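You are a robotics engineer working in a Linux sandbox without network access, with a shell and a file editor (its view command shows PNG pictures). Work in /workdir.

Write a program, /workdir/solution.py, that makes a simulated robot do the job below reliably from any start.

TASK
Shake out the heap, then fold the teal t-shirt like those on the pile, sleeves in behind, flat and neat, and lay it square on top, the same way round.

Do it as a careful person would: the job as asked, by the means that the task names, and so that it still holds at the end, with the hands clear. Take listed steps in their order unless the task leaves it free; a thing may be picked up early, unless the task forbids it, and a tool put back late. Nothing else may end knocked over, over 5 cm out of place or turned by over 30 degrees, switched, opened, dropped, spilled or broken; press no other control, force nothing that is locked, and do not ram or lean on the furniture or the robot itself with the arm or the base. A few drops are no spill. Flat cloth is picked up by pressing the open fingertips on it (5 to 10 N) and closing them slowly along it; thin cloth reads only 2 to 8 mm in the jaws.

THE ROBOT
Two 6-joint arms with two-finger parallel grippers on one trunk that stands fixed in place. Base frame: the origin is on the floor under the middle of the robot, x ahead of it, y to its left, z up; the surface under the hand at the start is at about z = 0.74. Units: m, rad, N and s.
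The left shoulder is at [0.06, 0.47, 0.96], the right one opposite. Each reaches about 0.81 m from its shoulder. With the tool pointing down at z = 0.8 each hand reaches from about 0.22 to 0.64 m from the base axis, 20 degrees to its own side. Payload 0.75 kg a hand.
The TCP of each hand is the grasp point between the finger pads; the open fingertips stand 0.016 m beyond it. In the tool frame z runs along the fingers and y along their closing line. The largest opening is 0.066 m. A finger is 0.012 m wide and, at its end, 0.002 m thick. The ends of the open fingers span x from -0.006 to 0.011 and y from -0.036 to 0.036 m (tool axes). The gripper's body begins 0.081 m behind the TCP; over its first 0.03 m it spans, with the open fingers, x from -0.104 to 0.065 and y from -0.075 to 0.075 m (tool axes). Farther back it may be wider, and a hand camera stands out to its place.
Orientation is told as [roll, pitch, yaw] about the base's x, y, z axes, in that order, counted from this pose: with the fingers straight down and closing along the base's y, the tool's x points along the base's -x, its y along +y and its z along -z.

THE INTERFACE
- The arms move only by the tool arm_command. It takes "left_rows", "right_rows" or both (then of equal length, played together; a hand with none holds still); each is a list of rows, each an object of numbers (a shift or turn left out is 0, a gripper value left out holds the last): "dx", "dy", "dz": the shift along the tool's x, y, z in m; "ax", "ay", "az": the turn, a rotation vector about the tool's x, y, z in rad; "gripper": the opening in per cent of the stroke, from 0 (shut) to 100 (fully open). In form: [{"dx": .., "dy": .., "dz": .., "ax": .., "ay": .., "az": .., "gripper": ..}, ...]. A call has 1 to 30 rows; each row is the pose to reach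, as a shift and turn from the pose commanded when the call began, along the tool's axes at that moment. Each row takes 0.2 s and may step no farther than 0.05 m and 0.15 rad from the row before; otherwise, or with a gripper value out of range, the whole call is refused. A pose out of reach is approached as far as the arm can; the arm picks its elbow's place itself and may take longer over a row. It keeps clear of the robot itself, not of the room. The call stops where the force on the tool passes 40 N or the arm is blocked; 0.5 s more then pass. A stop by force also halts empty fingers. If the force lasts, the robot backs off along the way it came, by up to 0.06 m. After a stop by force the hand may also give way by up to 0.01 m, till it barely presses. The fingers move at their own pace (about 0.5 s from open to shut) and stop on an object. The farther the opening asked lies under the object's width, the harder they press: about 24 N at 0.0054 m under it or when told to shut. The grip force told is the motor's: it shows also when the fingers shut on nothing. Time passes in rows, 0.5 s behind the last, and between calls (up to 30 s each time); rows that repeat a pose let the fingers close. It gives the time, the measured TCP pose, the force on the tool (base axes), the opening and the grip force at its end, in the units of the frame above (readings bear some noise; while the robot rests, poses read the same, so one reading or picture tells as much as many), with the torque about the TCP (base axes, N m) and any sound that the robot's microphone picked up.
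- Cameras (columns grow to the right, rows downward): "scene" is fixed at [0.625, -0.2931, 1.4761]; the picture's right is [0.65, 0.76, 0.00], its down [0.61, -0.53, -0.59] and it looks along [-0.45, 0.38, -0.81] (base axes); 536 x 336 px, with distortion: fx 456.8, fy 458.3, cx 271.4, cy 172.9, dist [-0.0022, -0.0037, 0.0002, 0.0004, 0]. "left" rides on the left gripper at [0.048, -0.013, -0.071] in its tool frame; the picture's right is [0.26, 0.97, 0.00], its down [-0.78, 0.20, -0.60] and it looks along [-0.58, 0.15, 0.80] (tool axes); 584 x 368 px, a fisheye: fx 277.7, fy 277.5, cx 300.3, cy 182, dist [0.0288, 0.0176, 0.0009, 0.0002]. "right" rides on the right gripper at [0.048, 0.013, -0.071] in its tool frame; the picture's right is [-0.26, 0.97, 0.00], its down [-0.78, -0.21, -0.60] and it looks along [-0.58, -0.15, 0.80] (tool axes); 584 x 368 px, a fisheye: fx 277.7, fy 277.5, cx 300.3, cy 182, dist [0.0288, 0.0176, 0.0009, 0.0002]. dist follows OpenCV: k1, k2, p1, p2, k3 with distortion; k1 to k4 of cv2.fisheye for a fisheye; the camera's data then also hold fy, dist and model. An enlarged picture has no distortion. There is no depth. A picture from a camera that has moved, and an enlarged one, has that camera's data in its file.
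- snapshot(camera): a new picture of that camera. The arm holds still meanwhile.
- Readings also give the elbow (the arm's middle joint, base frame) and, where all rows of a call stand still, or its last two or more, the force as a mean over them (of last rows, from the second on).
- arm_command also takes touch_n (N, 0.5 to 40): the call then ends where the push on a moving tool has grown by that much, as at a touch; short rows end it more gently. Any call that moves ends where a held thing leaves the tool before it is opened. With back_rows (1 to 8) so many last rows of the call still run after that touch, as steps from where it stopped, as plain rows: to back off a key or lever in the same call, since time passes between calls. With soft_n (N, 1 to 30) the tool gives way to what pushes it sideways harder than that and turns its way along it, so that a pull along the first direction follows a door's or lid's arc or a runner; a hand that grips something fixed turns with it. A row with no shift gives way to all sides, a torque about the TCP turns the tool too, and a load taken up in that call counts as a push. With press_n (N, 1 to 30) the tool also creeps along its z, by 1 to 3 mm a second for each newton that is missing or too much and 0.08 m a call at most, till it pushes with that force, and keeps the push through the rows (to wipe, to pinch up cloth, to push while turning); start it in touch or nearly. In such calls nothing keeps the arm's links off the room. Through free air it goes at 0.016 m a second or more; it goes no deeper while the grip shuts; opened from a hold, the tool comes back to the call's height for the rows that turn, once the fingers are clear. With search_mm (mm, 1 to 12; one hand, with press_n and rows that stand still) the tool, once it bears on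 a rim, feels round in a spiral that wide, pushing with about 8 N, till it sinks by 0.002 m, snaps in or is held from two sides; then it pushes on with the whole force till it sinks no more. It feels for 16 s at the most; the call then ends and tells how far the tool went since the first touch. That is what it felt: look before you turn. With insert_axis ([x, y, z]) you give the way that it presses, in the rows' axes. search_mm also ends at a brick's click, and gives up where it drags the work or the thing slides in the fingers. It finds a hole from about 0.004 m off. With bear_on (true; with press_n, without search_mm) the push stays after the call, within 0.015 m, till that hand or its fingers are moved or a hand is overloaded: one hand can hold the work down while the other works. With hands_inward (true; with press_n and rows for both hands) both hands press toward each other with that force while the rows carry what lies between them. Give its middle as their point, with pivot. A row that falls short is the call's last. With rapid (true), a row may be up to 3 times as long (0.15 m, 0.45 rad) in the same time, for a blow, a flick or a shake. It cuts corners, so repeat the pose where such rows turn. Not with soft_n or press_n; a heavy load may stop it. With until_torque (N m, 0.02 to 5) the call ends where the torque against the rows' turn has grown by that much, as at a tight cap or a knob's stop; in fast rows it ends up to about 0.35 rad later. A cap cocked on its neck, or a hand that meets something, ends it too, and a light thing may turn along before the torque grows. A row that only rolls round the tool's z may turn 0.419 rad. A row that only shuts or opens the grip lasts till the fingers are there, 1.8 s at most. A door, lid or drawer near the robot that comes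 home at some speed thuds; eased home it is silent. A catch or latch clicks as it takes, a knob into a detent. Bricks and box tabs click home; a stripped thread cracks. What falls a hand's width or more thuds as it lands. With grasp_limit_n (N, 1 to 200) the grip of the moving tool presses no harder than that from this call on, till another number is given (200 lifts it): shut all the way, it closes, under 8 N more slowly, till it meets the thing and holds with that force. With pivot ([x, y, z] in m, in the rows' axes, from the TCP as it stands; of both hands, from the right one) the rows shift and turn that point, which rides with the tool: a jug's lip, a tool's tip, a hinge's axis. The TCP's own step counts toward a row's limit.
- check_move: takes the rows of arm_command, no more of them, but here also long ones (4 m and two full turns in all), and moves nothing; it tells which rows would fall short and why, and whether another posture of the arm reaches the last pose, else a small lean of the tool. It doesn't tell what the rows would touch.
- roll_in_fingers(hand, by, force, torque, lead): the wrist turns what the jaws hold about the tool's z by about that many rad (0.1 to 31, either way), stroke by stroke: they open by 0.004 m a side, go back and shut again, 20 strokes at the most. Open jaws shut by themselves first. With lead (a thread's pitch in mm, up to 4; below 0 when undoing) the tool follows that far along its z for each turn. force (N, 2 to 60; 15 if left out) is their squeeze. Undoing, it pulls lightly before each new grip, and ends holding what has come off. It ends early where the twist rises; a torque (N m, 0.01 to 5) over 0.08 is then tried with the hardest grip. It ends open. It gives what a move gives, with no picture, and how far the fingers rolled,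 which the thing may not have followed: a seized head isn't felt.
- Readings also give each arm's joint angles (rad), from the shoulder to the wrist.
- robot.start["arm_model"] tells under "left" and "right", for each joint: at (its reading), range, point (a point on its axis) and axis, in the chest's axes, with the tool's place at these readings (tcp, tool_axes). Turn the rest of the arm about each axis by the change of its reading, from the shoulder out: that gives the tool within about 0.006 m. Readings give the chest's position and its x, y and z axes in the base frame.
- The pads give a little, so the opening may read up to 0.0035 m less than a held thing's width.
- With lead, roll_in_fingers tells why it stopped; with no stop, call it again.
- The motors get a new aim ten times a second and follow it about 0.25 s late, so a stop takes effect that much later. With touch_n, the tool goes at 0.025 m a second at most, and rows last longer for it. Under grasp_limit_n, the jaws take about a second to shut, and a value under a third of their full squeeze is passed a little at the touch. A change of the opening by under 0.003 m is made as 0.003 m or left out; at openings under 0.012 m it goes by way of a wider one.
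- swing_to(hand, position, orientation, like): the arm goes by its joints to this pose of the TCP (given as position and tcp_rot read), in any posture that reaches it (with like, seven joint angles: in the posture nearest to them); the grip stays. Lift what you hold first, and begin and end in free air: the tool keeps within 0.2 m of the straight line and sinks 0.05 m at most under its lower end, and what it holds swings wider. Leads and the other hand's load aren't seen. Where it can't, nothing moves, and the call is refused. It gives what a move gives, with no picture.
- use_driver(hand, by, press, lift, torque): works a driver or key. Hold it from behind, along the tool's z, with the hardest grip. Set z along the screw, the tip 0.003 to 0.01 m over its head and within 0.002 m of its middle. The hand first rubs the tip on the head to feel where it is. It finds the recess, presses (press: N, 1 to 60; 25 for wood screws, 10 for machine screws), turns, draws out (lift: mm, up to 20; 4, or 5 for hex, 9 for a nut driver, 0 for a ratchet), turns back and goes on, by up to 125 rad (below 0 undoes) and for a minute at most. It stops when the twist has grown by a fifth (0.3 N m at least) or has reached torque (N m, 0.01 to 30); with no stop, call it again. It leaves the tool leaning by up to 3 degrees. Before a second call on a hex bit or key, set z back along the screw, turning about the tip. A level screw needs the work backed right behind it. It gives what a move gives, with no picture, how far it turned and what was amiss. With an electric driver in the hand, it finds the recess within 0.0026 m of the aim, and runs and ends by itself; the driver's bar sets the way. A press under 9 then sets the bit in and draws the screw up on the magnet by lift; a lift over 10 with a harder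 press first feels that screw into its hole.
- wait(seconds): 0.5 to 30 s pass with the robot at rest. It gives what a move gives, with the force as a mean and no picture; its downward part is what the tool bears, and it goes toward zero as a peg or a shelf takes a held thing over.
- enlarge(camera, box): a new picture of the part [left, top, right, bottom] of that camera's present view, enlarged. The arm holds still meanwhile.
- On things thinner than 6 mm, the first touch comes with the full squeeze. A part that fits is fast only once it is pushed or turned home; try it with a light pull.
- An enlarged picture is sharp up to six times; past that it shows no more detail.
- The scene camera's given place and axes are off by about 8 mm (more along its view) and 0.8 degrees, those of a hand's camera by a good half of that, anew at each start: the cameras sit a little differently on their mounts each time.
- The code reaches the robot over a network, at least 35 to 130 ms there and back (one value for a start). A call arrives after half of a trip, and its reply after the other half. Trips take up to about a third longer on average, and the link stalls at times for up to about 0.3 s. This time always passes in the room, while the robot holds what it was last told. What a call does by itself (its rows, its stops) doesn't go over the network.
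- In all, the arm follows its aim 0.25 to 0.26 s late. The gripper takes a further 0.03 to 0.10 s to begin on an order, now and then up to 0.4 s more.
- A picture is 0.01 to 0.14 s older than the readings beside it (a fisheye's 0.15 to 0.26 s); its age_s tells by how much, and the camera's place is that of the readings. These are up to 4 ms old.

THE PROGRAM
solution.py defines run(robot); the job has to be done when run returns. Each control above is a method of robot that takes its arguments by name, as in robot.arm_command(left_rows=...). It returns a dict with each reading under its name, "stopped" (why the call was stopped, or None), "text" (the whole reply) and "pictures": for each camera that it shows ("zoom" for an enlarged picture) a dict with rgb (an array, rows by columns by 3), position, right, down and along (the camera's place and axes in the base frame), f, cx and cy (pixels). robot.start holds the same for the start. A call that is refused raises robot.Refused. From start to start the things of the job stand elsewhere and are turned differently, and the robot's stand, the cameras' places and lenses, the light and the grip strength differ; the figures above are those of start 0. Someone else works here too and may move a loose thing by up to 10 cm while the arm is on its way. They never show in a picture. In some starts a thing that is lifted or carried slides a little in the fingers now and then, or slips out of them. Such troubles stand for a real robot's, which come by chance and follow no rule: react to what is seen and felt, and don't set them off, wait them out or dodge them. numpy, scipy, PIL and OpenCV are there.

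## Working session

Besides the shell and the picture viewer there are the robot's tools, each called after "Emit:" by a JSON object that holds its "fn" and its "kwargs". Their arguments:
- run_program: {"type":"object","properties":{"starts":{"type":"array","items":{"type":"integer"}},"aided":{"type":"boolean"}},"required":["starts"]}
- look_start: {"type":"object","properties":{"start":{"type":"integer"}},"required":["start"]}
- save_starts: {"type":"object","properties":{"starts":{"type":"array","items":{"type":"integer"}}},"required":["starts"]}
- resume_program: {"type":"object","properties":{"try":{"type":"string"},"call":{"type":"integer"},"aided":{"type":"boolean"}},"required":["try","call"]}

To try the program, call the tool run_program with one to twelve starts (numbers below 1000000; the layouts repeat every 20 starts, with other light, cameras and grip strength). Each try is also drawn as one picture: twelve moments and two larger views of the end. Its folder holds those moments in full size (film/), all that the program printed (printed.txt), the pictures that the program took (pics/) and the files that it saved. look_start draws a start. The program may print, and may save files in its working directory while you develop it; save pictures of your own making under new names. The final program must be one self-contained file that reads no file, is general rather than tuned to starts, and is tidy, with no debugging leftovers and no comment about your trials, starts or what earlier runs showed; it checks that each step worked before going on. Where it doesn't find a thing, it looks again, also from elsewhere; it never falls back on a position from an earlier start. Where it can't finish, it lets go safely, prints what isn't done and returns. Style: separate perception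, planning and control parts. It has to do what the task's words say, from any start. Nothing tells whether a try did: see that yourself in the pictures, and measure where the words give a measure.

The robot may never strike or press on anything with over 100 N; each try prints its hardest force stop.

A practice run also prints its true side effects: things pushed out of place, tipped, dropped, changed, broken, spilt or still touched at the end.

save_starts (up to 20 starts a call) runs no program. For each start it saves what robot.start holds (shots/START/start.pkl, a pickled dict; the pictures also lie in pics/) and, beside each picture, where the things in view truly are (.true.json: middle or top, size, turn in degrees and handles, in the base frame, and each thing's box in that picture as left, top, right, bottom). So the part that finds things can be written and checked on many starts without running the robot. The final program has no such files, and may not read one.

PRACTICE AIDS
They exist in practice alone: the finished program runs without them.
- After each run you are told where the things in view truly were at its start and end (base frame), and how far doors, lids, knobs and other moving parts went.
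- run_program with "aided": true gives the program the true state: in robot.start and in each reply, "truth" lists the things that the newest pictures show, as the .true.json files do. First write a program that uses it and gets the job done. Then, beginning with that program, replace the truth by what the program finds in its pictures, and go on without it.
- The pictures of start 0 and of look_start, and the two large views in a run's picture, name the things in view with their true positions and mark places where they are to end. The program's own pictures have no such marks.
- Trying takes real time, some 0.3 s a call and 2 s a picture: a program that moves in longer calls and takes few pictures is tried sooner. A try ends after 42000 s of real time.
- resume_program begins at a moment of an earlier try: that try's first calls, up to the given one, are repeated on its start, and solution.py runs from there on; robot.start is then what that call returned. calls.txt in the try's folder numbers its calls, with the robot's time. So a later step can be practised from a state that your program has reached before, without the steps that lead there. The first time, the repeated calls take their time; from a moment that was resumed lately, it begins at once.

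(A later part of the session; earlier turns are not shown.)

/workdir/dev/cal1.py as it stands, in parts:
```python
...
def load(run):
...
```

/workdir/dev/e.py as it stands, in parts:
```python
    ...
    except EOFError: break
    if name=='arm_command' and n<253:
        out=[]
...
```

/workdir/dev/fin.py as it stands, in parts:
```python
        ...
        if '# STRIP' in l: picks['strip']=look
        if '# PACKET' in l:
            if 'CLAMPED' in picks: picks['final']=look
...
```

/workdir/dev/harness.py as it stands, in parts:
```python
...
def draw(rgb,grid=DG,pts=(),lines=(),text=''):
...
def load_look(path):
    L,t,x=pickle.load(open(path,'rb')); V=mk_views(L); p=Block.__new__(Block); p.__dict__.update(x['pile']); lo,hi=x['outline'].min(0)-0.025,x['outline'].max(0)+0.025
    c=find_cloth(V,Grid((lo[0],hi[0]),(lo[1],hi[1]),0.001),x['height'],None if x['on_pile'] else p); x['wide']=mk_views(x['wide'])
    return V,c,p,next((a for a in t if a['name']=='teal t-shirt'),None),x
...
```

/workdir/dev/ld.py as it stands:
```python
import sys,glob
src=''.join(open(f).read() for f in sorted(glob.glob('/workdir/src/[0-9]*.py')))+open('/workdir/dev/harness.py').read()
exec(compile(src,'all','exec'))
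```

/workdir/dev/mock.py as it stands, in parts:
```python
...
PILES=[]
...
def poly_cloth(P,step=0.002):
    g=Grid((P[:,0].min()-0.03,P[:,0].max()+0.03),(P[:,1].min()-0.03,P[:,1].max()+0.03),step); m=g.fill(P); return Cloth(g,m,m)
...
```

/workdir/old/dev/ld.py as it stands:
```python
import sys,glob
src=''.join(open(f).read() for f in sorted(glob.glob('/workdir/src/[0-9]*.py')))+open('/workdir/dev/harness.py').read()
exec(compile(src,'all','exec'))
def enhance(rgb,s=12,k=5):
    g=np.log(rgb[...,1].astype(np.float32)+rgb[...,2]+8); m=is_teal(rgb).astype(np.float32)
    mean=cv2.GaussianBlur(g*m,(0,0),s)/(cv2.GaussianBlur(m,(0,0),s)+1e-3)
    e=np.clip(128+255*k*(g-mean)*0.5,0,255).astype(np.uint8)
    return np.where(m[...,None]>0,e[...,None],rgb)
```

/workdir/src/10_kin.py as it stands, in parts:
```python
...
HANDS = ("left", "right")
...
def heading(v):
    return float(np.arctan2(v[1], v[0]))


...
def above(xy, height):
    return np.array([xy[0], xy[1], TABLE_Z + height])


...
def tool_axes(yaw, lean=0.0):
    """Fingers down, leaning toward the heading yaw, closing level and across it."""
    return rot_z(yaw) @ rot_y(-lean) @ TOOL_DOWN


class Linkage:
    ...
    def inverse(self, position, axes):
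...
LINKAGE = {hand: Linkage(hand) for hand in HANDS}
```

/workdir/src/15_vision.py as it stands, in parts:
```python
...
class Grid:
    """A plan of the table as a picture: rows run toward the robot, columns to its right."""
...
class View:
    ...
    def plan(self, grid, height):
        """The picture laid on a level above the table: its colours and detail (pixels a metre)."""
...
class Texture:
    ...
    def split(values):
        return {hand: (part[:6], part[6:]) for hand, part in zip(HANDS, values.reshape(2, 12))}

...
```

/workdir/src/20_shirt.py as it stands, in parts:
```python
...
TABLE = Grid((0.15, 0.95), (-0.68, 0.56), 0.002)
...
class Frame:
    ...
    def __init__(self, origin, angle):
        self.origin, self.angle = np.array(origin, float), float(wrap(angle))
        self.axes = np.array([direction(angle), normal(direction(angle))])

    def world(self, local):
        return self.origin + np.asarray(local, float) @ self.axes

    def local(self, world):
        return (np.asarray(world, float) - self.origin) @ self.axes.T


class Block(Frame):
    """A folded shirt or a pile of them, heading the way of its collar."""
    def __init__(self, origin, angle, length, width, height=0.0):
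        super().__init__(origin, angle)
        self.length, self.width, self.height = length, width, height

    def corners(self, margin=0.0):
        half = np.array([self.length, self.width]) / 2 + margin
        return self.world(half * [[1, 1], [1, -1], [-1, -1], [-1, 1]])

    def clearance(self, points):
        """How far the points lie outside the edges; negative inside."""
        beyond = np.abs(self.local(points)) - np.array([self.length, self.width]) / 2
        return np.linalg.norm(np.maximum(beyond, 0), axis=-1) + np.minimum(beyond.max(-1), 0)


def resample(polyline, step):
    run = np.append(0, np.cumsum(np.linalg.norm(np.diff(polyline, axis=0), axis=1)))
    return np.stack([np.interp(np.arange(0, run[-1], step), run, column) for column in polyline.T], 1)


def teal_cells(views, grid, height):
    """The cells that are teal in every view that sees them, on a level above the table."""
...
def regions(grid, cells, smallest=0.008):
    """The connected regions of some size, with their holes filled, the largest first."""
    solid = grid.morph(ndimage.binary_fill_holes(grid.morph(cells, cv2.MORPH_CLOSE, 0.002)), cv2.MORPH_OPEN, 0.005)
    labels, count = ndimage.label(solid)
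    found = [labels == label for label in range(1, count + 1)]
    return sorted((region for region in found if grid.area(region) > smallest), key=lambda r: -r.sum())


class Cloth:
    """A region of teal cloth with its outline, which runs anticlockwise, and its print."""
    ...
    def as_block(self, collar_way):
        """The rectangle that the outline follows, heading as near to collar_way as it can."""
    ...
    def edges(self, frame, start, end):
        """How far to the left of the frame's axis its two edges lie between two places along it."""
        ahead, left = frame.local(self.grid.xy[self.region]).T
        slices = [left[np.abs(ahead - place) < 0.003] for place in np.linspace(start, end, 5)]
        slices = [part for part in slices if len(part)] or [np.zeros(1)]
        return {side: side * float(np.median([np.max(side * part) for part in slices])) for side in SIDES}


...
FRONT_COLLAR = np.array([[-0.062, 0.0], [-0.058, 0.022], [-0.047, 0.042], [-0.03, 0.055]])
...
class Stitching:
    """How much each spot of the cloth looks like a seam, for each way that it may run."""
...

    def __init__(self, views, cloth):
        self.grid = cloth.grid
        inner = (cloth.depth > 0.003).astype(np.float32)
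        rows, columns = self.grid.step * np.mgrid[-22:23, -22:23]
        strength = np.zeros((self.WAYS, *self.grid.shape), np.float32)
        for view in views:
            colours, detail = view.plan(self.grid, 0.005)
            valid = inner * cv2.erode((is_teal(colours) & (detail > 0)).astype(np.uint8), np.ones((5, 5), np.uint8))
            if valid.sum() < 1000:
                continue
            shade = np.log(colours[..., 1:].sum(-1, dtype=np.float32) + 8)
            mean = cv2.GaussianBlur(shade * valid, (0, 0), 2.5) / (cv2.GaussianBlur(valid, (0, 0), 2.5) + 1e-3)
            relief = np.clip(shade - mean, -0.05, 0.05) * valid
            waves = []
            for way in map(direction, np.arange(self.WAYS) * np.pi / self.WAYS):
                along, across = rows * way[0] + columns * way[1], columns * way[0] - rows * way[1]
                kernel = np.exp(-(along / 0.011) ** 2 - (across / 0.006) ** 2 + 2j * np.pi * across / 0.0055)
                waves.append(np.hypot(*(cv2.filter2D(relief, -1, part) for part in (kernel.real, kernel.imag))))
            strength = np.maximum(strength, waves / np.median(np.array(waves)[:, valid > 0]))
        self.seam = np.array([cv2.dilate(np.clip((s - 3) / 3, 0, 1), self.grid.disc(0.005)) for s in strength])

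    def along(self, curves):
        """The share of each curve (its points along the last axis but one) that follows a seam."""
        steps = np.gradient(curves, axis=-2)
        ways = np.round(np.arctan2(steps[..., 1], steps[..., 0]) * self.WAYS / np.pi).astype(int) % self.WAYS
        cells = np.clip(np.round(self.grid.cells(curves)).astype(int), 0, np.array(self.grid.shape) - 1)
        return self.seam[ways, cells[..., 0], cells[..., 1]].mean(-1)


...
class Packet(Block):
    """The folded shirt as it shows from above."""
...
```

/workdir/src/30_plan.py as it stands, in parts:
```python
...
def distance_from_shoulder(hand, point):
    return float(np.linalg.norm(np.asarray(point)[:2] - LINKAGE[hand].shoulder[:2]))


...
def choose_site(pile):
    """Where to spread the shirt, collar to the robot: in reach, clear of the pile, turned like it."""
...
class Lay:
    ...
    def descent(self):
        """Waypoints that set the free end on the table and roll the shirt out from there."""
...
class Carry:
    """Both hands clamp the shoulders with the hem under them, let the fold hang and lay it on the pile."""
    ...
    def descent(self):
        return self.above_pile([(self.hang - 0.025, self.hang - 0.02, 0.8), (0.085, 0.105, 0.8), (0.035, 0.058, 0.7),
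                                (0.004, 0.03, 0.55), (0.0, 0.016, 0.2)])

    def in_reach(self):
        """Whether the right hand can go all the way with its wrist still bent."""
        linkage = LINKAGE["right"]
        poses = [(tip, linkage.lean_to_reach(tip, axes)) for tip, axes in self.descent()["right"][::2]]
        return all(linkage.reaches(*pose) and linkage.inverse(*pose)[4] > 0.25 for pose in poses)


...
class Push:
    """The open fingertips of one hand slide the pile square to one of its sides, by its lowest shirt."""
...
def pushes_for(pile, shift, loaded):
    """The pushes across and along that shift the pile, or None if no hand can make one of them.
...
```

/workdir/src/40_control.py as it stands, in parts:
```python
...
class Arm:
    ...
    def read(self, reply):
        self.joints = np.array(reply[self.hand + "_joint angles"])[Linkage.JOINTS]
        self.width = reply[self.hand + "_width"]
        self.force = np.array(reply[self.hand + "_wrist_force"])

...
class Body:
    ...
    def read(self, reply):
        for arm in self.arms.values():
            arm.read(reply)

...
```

View /workdir/m.png

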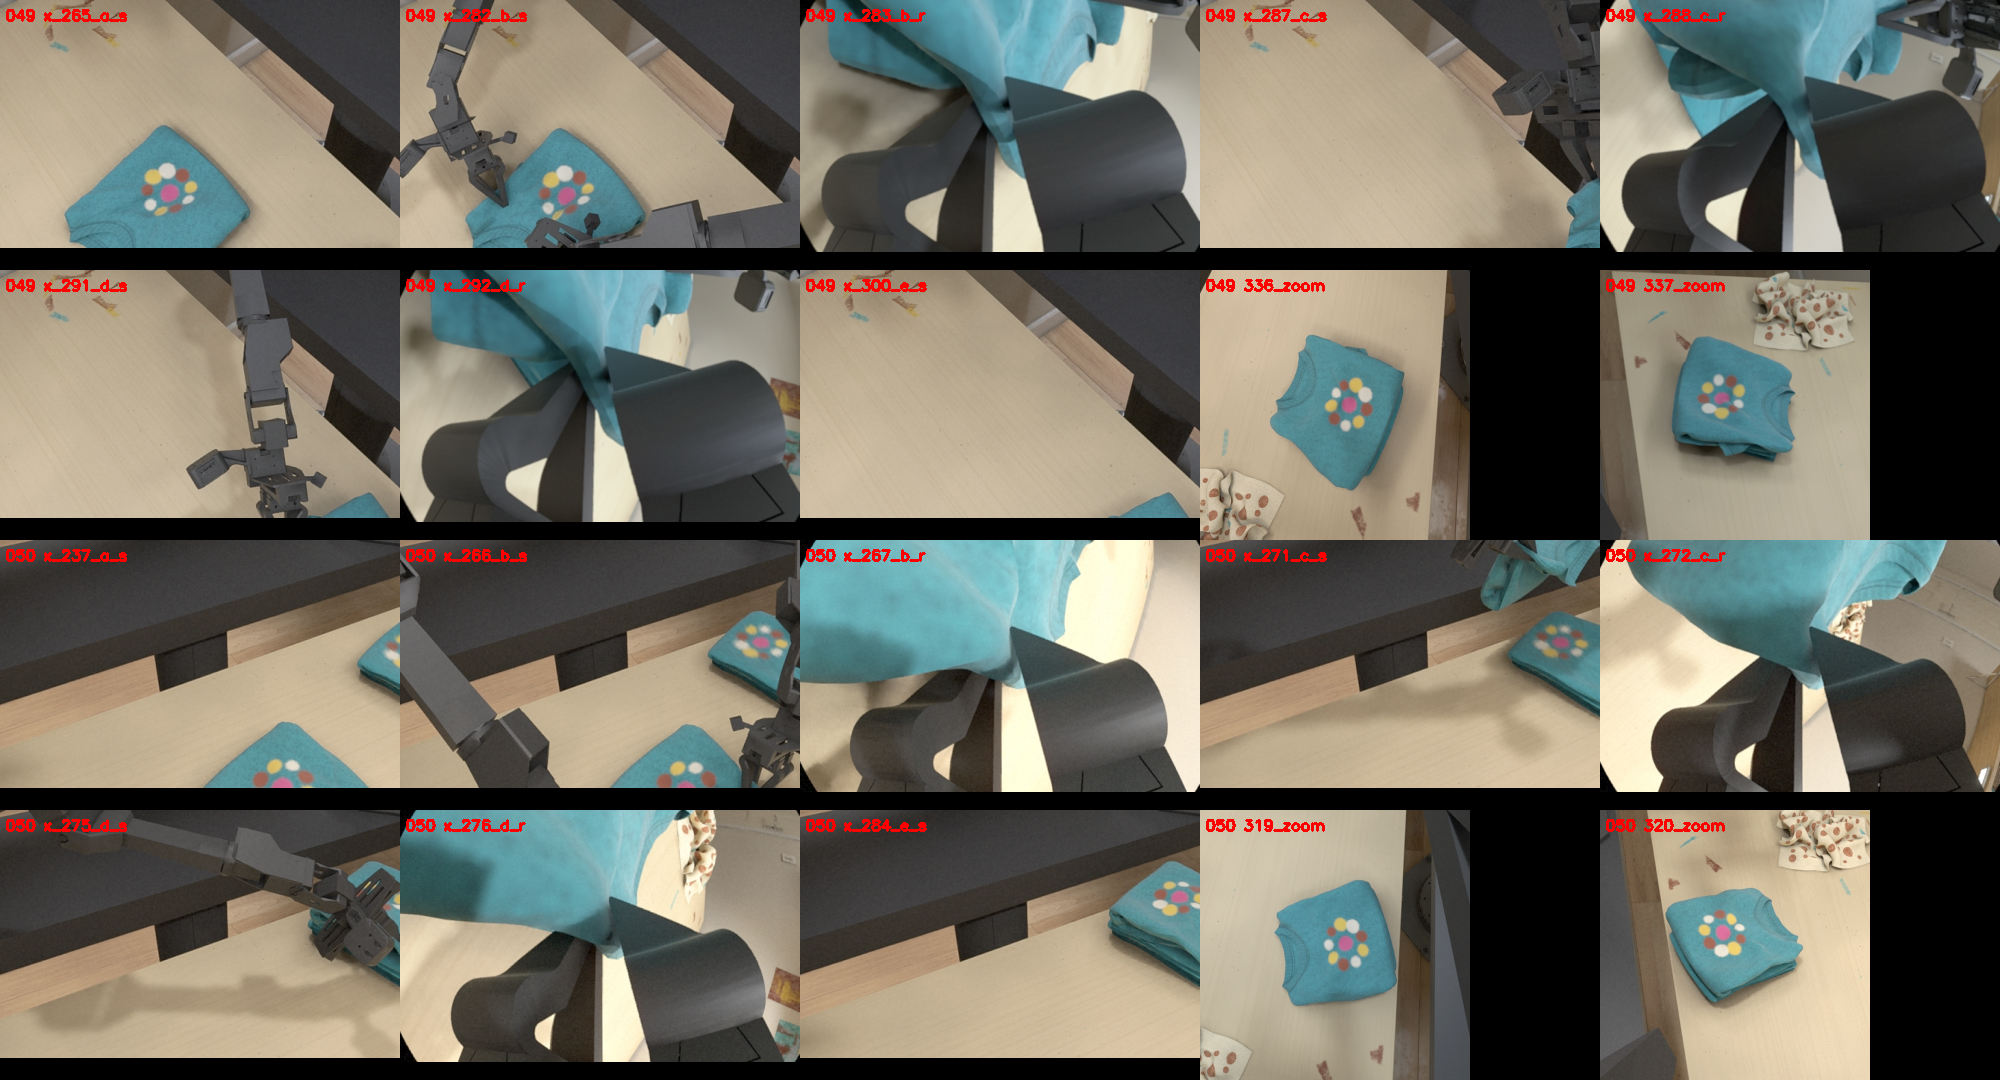

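```bash
cd /workdir && cat > /tmp/q.py <<'EOF'
exec(open('/workdir/dev/mock.py').read().split('if __name__')[0])
for i,pile in enumerate(PILES):
    site=choose_site(pile); pk=Block(site.world([-0.275,0]),site.angle+np.pi,0.215,0.195); pk.cloth=poly_cloth(pk.corners()); out=[]
    for back in (0,0.02,0.035,0.05,0.07,0.09,0.11):
        for right in np.arange(0,0.2,0.005):
            m=Block(pile.world([-back,-right]),pile.angle,pile.length,pile.width,pile.height); c=Carry(pk,m)
            if c.in_reach(): break
        out.append(f"{back*100:.0f}/{right*100:.1f}:{m.clearance(pk.cloth.outline).min()*100:.1f},{m.world([-0.142,0])[0]*100:.0f}")
    print(i,pile.origin,round(np.degrees(pile.angle)),pk.origin,round(np.degrees(pk.angle)),round(distance_from_shoulder('right',c.descent()['right'][-1][0]),3),' '.join(out))
EOF
python3 /tmp/q.py
```

```text
0 [0.407 0.291] 15 [ 0.515 -0.051] 10 0.749 0/8.5:7.9,29 2/6.5:9.9,27 4/5.0:11.4,25 5/3.5:12.9,23 7/1.5:14.9,21 9/0.0:16.4,18 11/0.0:16.4,16
1 [0.45  0.252] 8 [ 0.514 -0.055] 14 0.734 0/5.5:6.3,32 2/3.5:8.5,29 4/2.0:10.1,28 5/1.0:11.3,26 7/0.0:12.5,24 9/0.0:12.7,22 11/0.0:12.9,20
2 [0.475 0.264] -17 [ 0.514 -0.038] 6 0.765 0/3.5:5.1,33 2/2.5:6.9,31 4/2.5:7.5,30 5/2.0:8.5,29 7/1.5:9.7,27 9/1.0:11.0,25 11/0.5:12.2,23
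3 [0.47  0.241] 25 [ 0.514 -0.054] 15 0.736 0/16.0:-5.4,41 2/10.5:-1.1,37 4/7.5:1.4,34 5/4.5:4.1,32 7/1.0:7.4,28 9/0.0:8.4,26 11/0.0:8.4,24
4 [0.428 0.276] 19 [ 0.514 -0.05 ] 13 0.744 0/10.5:3.5,33 2/7.5:6.4,30 4/5.5:8.4,28 5/3.5:10.4,26 7/1.5:12.4,23 9/0.0:13.9,21 11/0.0:13.9,19
5 [0.471 0.277] -4 [ 0.514 -0.038] 6 0.762 0/6.5:5.1,32 2/5.5:6.4,31 4/4.5:7.6,29 5/3.5:8.9,28 7/2.5:10.2,26 9/1.5:11.5,24 11/1.0:12.4,22
6 [0.465 0.288] -3 [ 0.514 -0.033] 6 0.764 0/7.5:4.9,32 2/6.0:6.7,30 4/5.5:7.4,29 5/4.5:8.6,27 7/3.5:9.9,25 9/2.5:11.2,23 11/1.5:12.5,21
7 [0.418 0.252] -11 [ 0.515 -0.051] 10 0.73 0/0.0:9.6,28 2/0.0:10.3,26 4/0.0:10.9,24 5/0.0:11.4,23 7/0.0:12.2,21 9/0.0:12.9,19 11/0.0:13.6,17
8 [0.433 0.272] -14 [ 0.514 -0.038] 6 0.757 0/2.0:8.1,29 2/1.5:9.2,27 4/1.0:10.2,26 5/0.5:11.2,25 7/0.0:12.4,23 9/0.0:13.0,21 11/0.0:13.7,19
9 [0.388 0.261] 5 [ 0.514 -0.055] 13 0.716 0/1.0:12.6,25 2/0.0:13.9,23 4/0.0:14.1,21 5/0.0:14.3,20 7/0.0:14.5,18 9/0.0:14.8,16 11/0.0:15.0,14
10 [0.45  0.281] 31 [ 0.514 -0.04 ] 13 0.762 0/19.5:-5.7,43 2/19.5:-6.2,41 4/17.0:-4.7,39 5/12.5:-1.7,35 7/7.5:2.0,31 9/3.0:6.4,27 11/0.0:9.4,23
11 [0.412 0.29 ] 13 [ 0.515 -0.046] 10 0.751 0/8.5:7.4,29 2/6.0:9.9,27 4/4.5:11.4,25 5/3.5:12.4,23 7/1.5:14.4,21 9/0.0:15.9,19 11/0.0:15.9,17
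12 [0.442 0.287] -4 [ 0.514 -0.038] 6 0.763 0/5.5:7.3,30 2/4.5:8.7,28 4/3.5:9.9,26 5/3.0:10.7,25 7/2.0:12.0,23 9/1.0:13.3,21 11/0.5:14.2,19
13 [0.425 0.279] -15 [ 0.514 -0.033] 6 0.761 0/2.0:8.2,28 2/1.5:9.4,26 4/1.0:10.4,25 5/1.0:11.0,24 7/0.5:12.1,22 9/0.0:13.3,20 11/0.0:14.0,18
14 [0.407 0.251] 8 [ 0.514 -0.059] 15 0.715 0/2.0:11.0,27 2/0.5:12.8,25 4/0.0:13.4,23 5/0.0:13.6,22 7/0.0:13.9,20 9/0.0:14.1,18 11/0.0:14.4,16
15 [0.469 0.253] -16 [ 0.515 -0.051] 10 0.757 0/2.0:6.5,33 2/1.5:7.9,31 4/1.0:9.0,30 5/0.5:10.1,28 7/0.0:11.4,27 9/0.0:12.3,25 11/0.0:13.2,23
16 [0.422 0.276] -22 [ 0.513 -0.033] 5 0.765 0/1.0:8.3,29 2/0.5:9.7,27 4/0.5:10.3,26 5/0.5:11.0,24 7/0.5:11.9,22 9/0.0:13.2,21 11/0.0:14.2,19
17 [0.473 0.298] -9 [ 0.512 -0.024] 2 0.765 0/7.5:4.4,32 2/6.5:5.7,30 4/6.0:6.7,29 5/5.5:7.4,27 7/4.5:8.7,26 9/4.0:9.6,24 11/3.0:11.0,22
18 [0.45  0.282] 25 [ 0.515 -0.046] 10 0.761 0/19.5:-5.3,40 2/15.0:-2.1,37 4/12.0:-0.0,34 5/9.0:2.6,31 7/5.5:6.1,28 9/2.5:9.1,25 11/0.0:11.6,22
19 [0.471 0.303] 0 [ 0.513 -0.029] 3 0.766 0/10.0:4.2,33 2/8.5:5.7,31 4/7.5:6.9,29 5/6.5:7.9,28 7/5.5:9.1,26 9/4.5:10.1,24 11/3.0:11.8,22
```

```bash
cd /workdir && cat > /tmp/q.py <<'EOF'
exec(open('/workdir/dev/mock.py').read().split('if __name__')[0])
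pile=PILES[17]; site=choose_site(pile); pk=Block(site.world([-0.28,0]),site.angle+np.pi,0.215,0.19); pk.cloth=poly_cloth(pk.corners())
for sh in ([0,-0.075],[-0.02,-0.065],[-0.05,-0.055]):
    sh=np.array(sh); m=Block(pile.world(sh),pile.angle,pile.length,pile.width,pile.height)
    print(m.clearance(pk.cloth.outline).min(),Carry(pk,m).in_reach(),pushes_for(pile,sh,False),pushes_for(m,-sh,True))
    for p in (Push(pile,sh*[0,1],(0.1,0)),Push(m,-sh*[0,1],(0.45,0.3,0.15,0))):
        print(p.start,p.end,p.hand)
        for h in HANDS:
            for t in (0,np.pi):
                ax=tool_axes(heading(p.end-p.start)+t,0); print('  ',h,LINKAGE[h].inverse(above(p.start,0),ax),LINKAGE[h].inverse(above(p.end,0),ax))
    break
EOF
python3 /tmp/q.py
```

```text
0.04655676860756457 False [<__main__.Push object at 0x7fd29abf81a0>] [<__main__.Push object at 0x7fd29abd0690>]
[0.492 0.42 ] [0.478 0.326] left
   left [ 0.115  0.623  1.736 -0.     0.782 -1.613] [ 0.331  0.638  1.706 -0.     0.798 -1.396]
   left [ 0.115  0.623  1.736 -0.     0.782  1.529] [ 0.331  0.638  1.706 -0.     0.798  1.745]
   right [1.119 1.378 0.197 0.    1.566 2.846] [1.088 1.378 0.197 0.    1.566 2.816]
   right [ 1.119  1.378  0.197  0.     1.566 -0.295] [ 1.088  1.378  0.197  0.     1.566 -0.326]
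[0.442 0.101] [0.457 0.195] left
   left [ 0.768  0.884  1.203 -0.     1.055  2.182] [ 0.606  0.741  1.495 -0.     0.906  2.02 ]
   left [ 0.768  0.884  1.203 -0.     1.055 -0.96 ] [ 0.606  0.741  1.495 -0.     0.906 -1.122]
   right [ 0.981  1.38   0.197  0.     1.565 -0.432] [ 1.033  1.379  0.197  0.     1.565 -0.381]
   right [0.981 1.38  0.197 0.    1.565 2.709] [1.033 1.379 0.197 0.    1.565 2.761]
```

```bash
cd /workdir && cat > /tmp/q.py <<'EOF'
exec(open('/workdir/dev/ld.py').read())
import inspect; print(inspect.getsource(View) if False else [m for m in dir(View) if m[0]!='_'])
I=[]
for f in ('runs/048_start33/views_249.pkl','runs/048_start24/views_222.pkl'):
    V,c,p,t,x=load_look(f); T=pickle.load(open(f,'rb'))[1]; top=max((a for a in T if a['name'].startswith('folded')),key=lambda a:a['centre'][2]); print(top)
    B=Block(top['centre'][:2],np.radians(top['yaw']+90),0.229,0.189)
    for v in x['wide']:
      for h in (0.025,):
        G=Grid(B.origin[0]+np.array([-0.18,0.18]),B.origin[1]+np.array([-0.18,0.18]),0.0008); im=v.plan(G,h)[0]; im=(255*(im/255.)**0.7).astype(np.uint8)
        I.append(draw(im,G,lines=[(B.corners(),(0,0,255)),(p.corners(),(0,255,255))],text=v.hand))
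    for h in (0.036,0.03,0.025,0.02,0.015):
        k=Block(p.origin,p.angle,p.length,p.width,h); teal=teal_cells(x['wide'],TABLE,h); r=[r for r in regions(TABLE,teal,0.02) if abs(TABLE.xy[r].mean(0)[1]-p.origin[1])<0.05][0]; b=Cloth(TABLE,r,teal).as_block(p.axes[0]); print(h,B.local(b.origin),round(b.length,3),round(b.width,3))
cv2.imwrite('/workdir/m.png',np.hstack(I))
EOF
python3 /tmp/q.py | cut -c1-400
```

```text
['box_around', 'place', 'plan', 'project', 'rays', 'share_clear', 'spread']
{'name': 'folded teal t-shirt', 'centre': [0.429, 0.278, 0.771], 'size': [0.189, 0.229, 0.021], 'yaw': -105.0, 'tilt': 0, 'foot_top_z': [0.761, 0.782]}
0.036 [-0.002 -0.003] 0.21 0.172
0.03 [-0.001 -0.002] 0.213 0.175
0.025 [ 0.    -0.001] 0.215 0.176
0.02 [0.001 0.   ] 0.217 0.175
0.015 [0.002 0.002] 0.218 0.174
{'name': 'folded teal t-shirt', 'centre': [0.432, 0.277, 0.771], 'size': [0.189, 0.229, 0.021], 'yaw': -71.0, 'tilt': 0, 'foot_top_z': [0.761, 0.782]}
0.036 [-0.005  0.003] 0.209 0.17
0.03 [-0.003  0.004] 0.212 0.175
0.025 [-0.     0.006] 0.215 0.176
0.02 [0.002 0.007] 0.217 0.175
0.015 [0.003 0.008] 0.217 0.174
```

View /workdir/m.png

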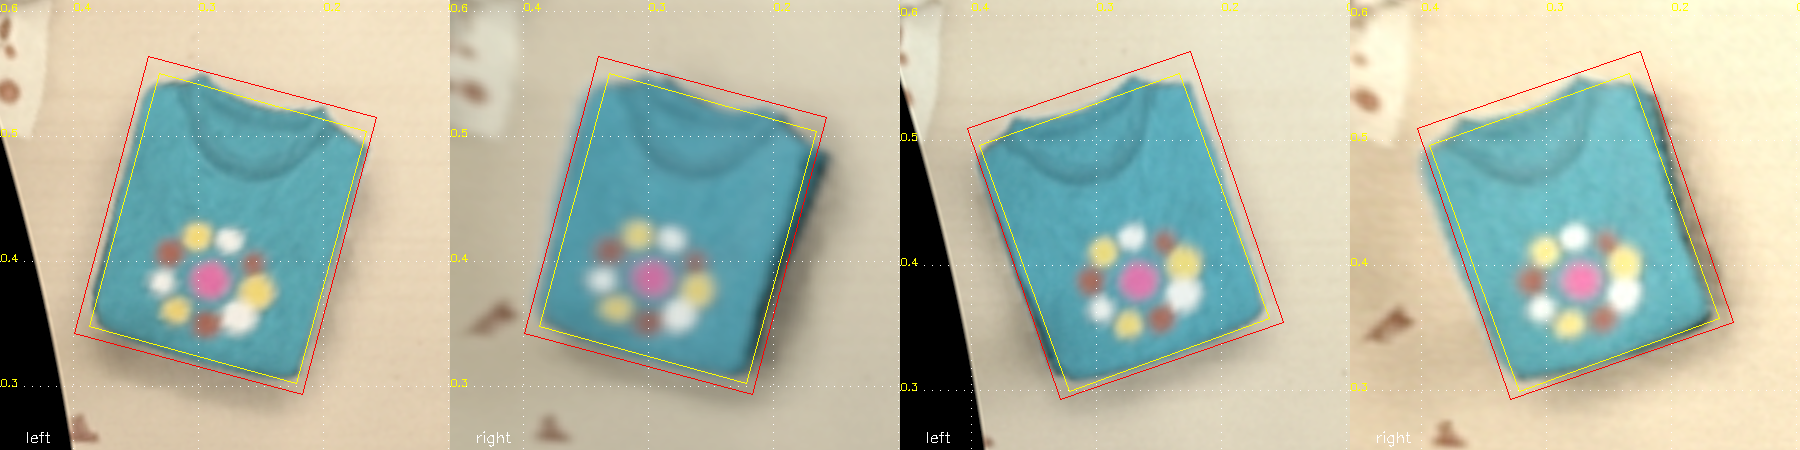

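```bash
cd /workdir && grep -B5 '# TROUBLE' runs/048_start34/log.txt | sed 's/arm_command //; s/real=[0-9]* //; s/the commanded pose now.*tool got//' | cut -c1-290 | head -34; echo; grep -h 'grasp_force' runs/048_start34/calls.txt | head -2 | cut -c1-200; python3 - <<'EOF'
import pickle,glob
for d in sorted(glob.glob('/workdir/runs/048_start*')):
    f=open(d+'/log.pkl','rb'); G=[]
    while True:
        try: n,name,k,o=pickle.load(f)
        except EOFError: break
        if 'grasp_limit_n' in k: G+=[o[h+'_grasp_force'] for h in ('left','right') if h+'_rows' in k]
    print(d[-2:],G[:8])
EOF
```

```text
77 t=121.4 grasp_limit_n=25 | l n=1 [0.3452, -0.1196, 0.7608] F=[-1.4, 3.3, 5.1] w=0.0043 | r n=1 [0.4207, -0.5164, 0.7599] F=[-1.4, 1.6, 16.5] w=0.0047 
  # pinched [([0.353, -0.116, 0.743], [-1.4, 3.3, 5.1], 0.0043), ([0.428, -0.513, 0.745], [-1.4, 1.6, 16.5], 0.0047)]
78 t=123.7 rapid=True | l n=9 [0.4192, 0.0817, 1.2018] F=[2.5, -3.1, 3.0] w=0.0043 | r n=9 [0.4301, -0.3306, 1.2021] F=[-0.4, 0.2, -0.3] w=0.0043 
79 t=124.7  | l n=2 [0.4176, 0.0883, 1.2005] F=[3.2, -3.8, 2.0] w=0.0043 | r n=2 [0.4307, -0.336, 1.1993] F=[3.3, 1.4, 2.9] w=0.0043 
80 t=128.2 touch_n=4 STOP=stopped in row 4 (left hand): the held thing left the tool; the commanded pose is now the measured one | l n=4 [0.4173, 0.1504, 1.2042] F=[-1.0, 0.8, -1.3] w=0.0 | r n=4 [0.4295, -0.3969, 1.2008] F=[-0.9, 1.2, -3.6] w=0.0043 stopped in row 4 (left hand): the held 
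  # TROUBLE <run_path>.Trouble: the cloth is not in the fingers
--
160 t=256.5 grasp_limit_n=25 | l n=1 [0.5347, 0.0395, 0.7671] F=[-2.1, 3.3, 6.6] w=0.007 | r n=1 [0.2912, 0.0517, 0.7561] F=[0.6, 1.2, 11.5] w=0.0047 
  # pinched [([0.531, 0.04, 0.747], [-2.1, 3.3, 6.6], 0.007), ([0.288, 0.06, 0.741], [0.6, 1.2, 11.5], 0.0047)]
161 t=259.2 rapid=True | l n=10 [0.3917, 0.0022, 1.2215] F=[3.2, -5.1, 2.2] w=0.0059 | r n=10 [0.4511, -0.2401, 1.2204] F=[1.9, 2.9, 2.5] w=0.0043 
162 t=260.2  | l n=2 [0.3892, 0.0098, 1.2232] F=[3.7, -4.1, 2.2] w=0.0059 | r n=2 [0.452, -0.2448, 1.217] F=[3.0, 2.8, 2.9] w=0.0043 
163 t=262.3 touch_n=4 STOP=stopped in row 3 (left hand): the held thing left the tool; the commanded pose is now the measured one | l n=4 [0.381, 0.0369, 1.2258] F=[-0.4, 0.3, -0.7] w=0.0 | r n=4 [0.46, -0.2714, 1.2171] F=[0.9, 0.4, 0.7] w=0.0043 stopped in row 3 (left hand): the held thin
  # TROUBLE <run_path>.Trouble: the cloth is not in the fingers
--
239 t=394.6 grasp_limit_n=25 | l n=1 [0.5178, 0.0865, 0.7594] F=[-0.6, 1.5, 5.4] w=0.0043 | r n=1 [0.3275, -0.0368, 0.756] F=[-0.9, -2.7, 8.9] w=0.0066 
  # pinched [([0.518, 0.097, 0.742], [-0.6, 1.5, 5.4], 0.0043), ([0.326, -0.029, 0.741], [-0.9, -2.7, 8.9], 0.0066)]
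240 t=397.1 rapid=True | l n=9 [0.3569, 0.0375, 1.223] F=[2.5, -3.5, 0.8] w=0.0039 | r n=9 [0.4873, -0.1674, 1.2169] F=[1.2, 2.6, 0.4] w=0.0031 
241 t=398.0  | l n=2 [0.3534, 0.0424, 1.223] F=[2.9, -5.3, 3.2] w=0.0039 | r n=2 [0.4887, -0.1692, 1.2171] F=[0.4, 2.7, 0.0] w=0.0031 
242 t=399.8 touch_n=4 STOP=stopped in row 3 (right hand): the force on the tool changed by as much as was asked; 
  # TROUBLE <run_path>.Trouble: the cloth is not in the fingers

24 [33.1, 32.4, 24.2, 33.2, 32.9, 33.2, 32.4, 33.0]
25 [27.4, 24.9, 26.7, 31.2, 24.4, 31.1, 30.5, 30.3]
26 [33.1, 27.3, 32.7, 27.0, 32.8, 33.0, 33.1, 33.3]
27 [27.3, 30.8, 31.0, 31.0, 31.0, 30.9, 30.8, 23.8]
28 [32.9, 33.7, 32.7, 32.3, 32.7, 32.6, 33.3, 32.8]
29 [33.2, 32.7, 23.4, 33.0, 32.6, 32.7, 33.1, 33.2]
30 [30.5, 28.7, 30.9, 26.0, 31.6, 24.8, 31.2, 28.1]
31 [33.1, 32.9, 33.6, 32.8, 33.2, 33.3, 33.1, 33.5]
32 [32.9, 24.5, 32.5, 33.4, 33.4, 25.9, 32.8, 27.7]
33 [22.8, 33.6, 22.6, 32.9, 32.8, 33.3, 32.5, 27.4]
34 [22.0, 21.7, 3.5, 22.0, 5.3, 22.4, 21.7, 2.7]
35 [32.8, 32.6, 33.0, 32.4, 33.2, 32.8, 31.0, 32.8]
```

```bash
cd /workdir && python3 - <<'EOF'
import pickle,glob
f=open('/workdir/runs/048_start24/log.pkl','rb'); G=[]
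while True:
    try: n,name,k,o=pickle.load(f)
    except EOFError: break
    if 45<n<90 and 'right_grasp_force' in o: G.append((n,o['right_grasp_force']))
print(G)
def sub(path, a, b):
    s=open(path).read(); assert a in s, (path,a); open(path,'w').write(s.replace(a,b))
P='/workdir/src/20_shirt.py'
sub(P,'''    def __init__(self, views, cloth):
        self.grid = cloth.grid
        inner''','''    def __init__(self, views, cloth, height=0.005):
        self.grid = cloth.grid
        inner''')
sub(P,'view.plan(self.grid, 0.005)','view.plan(self.grid, height)')
EOF
cat > /tmp/q.py <<'EOF'
exec(open('/workdir/dev/ld.py').read())
def collar(V,c,pk,h):
    st=Stitching(V,c,h); curve=resample(np.vstack([FRONT_COLLAR[:0:-1]*[1,-1],FRONT_COLLAR]),0.004)
    sh=np.array(list(itertools.product(np.arange(-0.02,0.021,0.004),np.arange(-0.04,0.041,0.004))))
    sc=st.along(pk.world(curve[None]+sh[:,None]+[pk.length/2,0])); w=(sc>=sc.max()-0.03); return round(sc.max(),2),sh[w].mean(0)
def looks(d):
    out=[];look=None
    for l in open(d+'/log.txt'):
        if '# LOOK' in l: look=int(l.split()[2])
        if '# PACKET' in l and look: out.append(look)
    return out
I=[]
for d in sorted(glob.glob('/workdir/runs/036_start*'))+sorted(glob.glob('/workdir/runs/048_start*'))+['/workdir/runs/047_start22','/workdir/runs/049_start33','/workdir/runs/050_start24']:
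    L=looks(d)
    if '048' in d: L=L[-1:]
    for n in sorted(set(L[:1]+L[-1:])):
        V,c,p,t,x=load_look(f'{d}/views_{n:03d}.pkl')
        if c is None or ('048' in d and not x['on_pile']): continue
        pk=Packet(c,p.axes[0]); s,o=collar(V,c,pk,x['height']-0.008)
        W=[e[1]-e[-1] for e in (c.edges(pk,a,a+0.01) for a in np.arange(-0.09,0.07,0.02))]
        print(d[-11:],n,'pile' if x['on_pile'] else 'table','collar',s,o,'true',pk.local(t['neck'][:2]).round(3),'size',round(pk.length,3),round(pk.width,3),'W',round(min(W),3),round(max(W),3),'fill',round(pk.fill,2),'out',round(pk.sticks_out,3),'print',round(pk.print_offset,3))
EOF
python3 /tmp/q.py
```

```text
[(46, 0.2), (47, 33.1), (48, 33.1), (49, 32.3), (50, 32.6), (51, 32.9), (52, 0.1), (53, 0.1), (54, 0.1), (59, 0.0), (60, 0.1), (61, 32.4), (62, 31.8), (63, 32.8), (64, 32.1), (65, 32.0), (66, 0.0), (67, 0.1), (68, 0.1), (73, 0.0), (74, 0.4), (75, 33.2), (76, 32.7), (77, 33.0), (78, 32.7), (79, 33.0), (80, 33.0), (81, 33.0), (82, 32.9), (83, 0.1), (84, 0.0), (85, 0.0)]
036_start12 240 table collar 0.51 [ 0.006 -0.004] true [ 0.127 -0.   ] size 0.245 0.219 W 0.212 0.232 fill 0.94 out 0.009 print 0.01
036_start12 250 pile collar 0.56 [ 0.008 -0.006] true [0.103 0.   ] size 0.216 0.23 W 0.201 0.248 fill 0.9 out 0.016 print 0.003
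036_start13 294 table collar 0.48 [ 0.006 -0.   ] true [ 0.122 -0.003] size 0.238 0.207 W 0.198 0.217 fill 0.96 out 0.007 print 0.009
036_start13 307 pile collar 0.47 [0.014 0.004] true [0.104 0.008] size 0.217 0.216 W 0.149 0.234 fill 0.91 out 0.015 print 0.003
036_start15 221 table collar 0.59 [0.002 0.016] true [0.101 0.027] size 0.221 0.21 W 0.201 0.218 fill 0.95 out 0.009 print 0.005
036_start15 231 pile collar 0.55 [0.012 0.014] true [0.083 0.016] size 0.199 0.237 W 0.17 0.256 fill 0.85 out 0.017 print 0.012
036_start16 238 table collar 0.43 [0.01  0.018] true [0.112 0.01 ] size 0.228 0.213 W 0.198 0.224 fill 0.94 out 0.01 print 0.001
036_start16 248 pile collar 0.58 [0.012 0.002] true [0.109 0.006] size 0.213 0.226 W 0.168 0.244 fill 0.88 out 0.012 print 0.005
036_start19 244 table collar 0.37 [ 0.013 -0.013] true [ 0.119 -0.017] size 0.231 0.217 W 0.21 0.226 fill 0.95 out 0.007 print 0.007
036_start19 256 pile collar 0.62 [ 0.02 -0.02] true [ 0.089 -0.015] size 0.201 0.246 W 0.175 0.272 fill 0.87 out 0.024 print 0.013
036_start20 218 table collar 0.55 [0.004 0.014] true [0.113 0.013] size 0.234 0.215 W 0.196 0.233 fill 0.94 out 0.012 print 0.004
036_start20 228 pile collar 0.58 [ 0.01 -0.  ] true [0.087 0.001] size 0.204 0.226 W 0.208 0.232 fill 0.92 out 0.006 print 0.001
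036_start22 240 table collar 0.53 [ 0.009 -0.004] true [0.115 0.002] size 0.235 0.197 W 0.187 0.223 fill 0.98 out 0.017 print 0.001
036_start22 250 pile collar 0.62 [0.008 0.014] true [0.106 0.013] size 0.227 0.219 W 0.206 0.231 fill 0.91 out 0.008 print 0.017
036_start23 216 table collar 0.64 [-0.001 -0.013] true [ 0.123 -0.008] size 0.234 0.251 W 0.224 0.26 fill 0.92 out 0.005 print 0.026
036_start23 226 pile collar 0.1 [0.018 0.029] true [ 0.055 -0.001] size 0.201 0.232 W 0.179 0.279 fill 0.96 out 0.036 print 0.015
048_start24 270 pile collar 0.28 [-0.007  0.038] true [0.069 0.003] size 0.205 0.209 W 0.161 0.218 fill 0.92 out 0.007 print 0.018
048_start25 327 pile collar 0.16 [-0.011 -0.02 ] true [ 0.042 -0.034] size 0.2 0.188 W 0.181 0.198 fill 0.94 out 0.008 print 0.002
048_start28 332 pile collar 0.17 [0.02  0.004] true [ 0.027 -0.068] size 0.199 0.199 W 0.147 0.21 fill 0.91 out 0.01 print 0.017
048_start29 299 pile collar 0.27 [-0.004  0.008] true [0.084 0.012] size 0.215 0.198 W 0.174 0.214 fill 0.92 out 0.013 print 0.015
048_start30 365 pile collar 0.19 [0.019 0.008] true [-0.013  0.072] size 0.213 0.177 W 0.161 0.192 fill 0.97 out 0.017 print inf
048_start31 283 pile collar 0.26 [-0.007  0.036] true [ 0.083 -0.003] size 0.217 0.193 W 0.149 0.207 fill 0.9 out 0.008 print 0.001
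048_start33 309 pile collar 0.21 [-0.015 -0.027] true [ 0.074 -0.014] size 0.208 0.187 W 0.149 0.207 fill 0.94 out 0.019 print 0.011
047_start22 270 pile collar 0.14 [ 0.02  -0.006] true [0.091 0.001] size 0.215 0.197 W 0.183 0.224 fill 0.96 out 0.015 print 0.013
047_start22 283 pile collar 0.15 [ 0.02  -0.006] true [0.091 0.001] size 0.215 0.196 W 0.182 0.223 fill 0.96 out 0.014 print 0.014
049_start33 264 table collar 0.7 [ 0.008 -0.012] true [ 0.108 -0.011] size 0.217 0.206 W 0.188 0.212 fill 0.94 out 0.004 print 0.013
049_start33 299 pile collar 0.84 [0.01  0.002] true [0.1   0.002] size 0.215 0.203 W 0.194 0.221 fill 0.97 out 0.016 print 0.005
050_start24 236 table collar 0.72 [ 0.015 -0.001] true [ 0.101 -0.004] size 0.216 0.196 W 0.182 0.204 fill 0.95 out 0.004 print 0.003
050_start24 283 pile collar 0.68 [0.012 0.002] true [ 0.106 -0.003] size 0.216 0.196 W 0.186 0.207 fill 0.95 out 0.007 print 0.012
```

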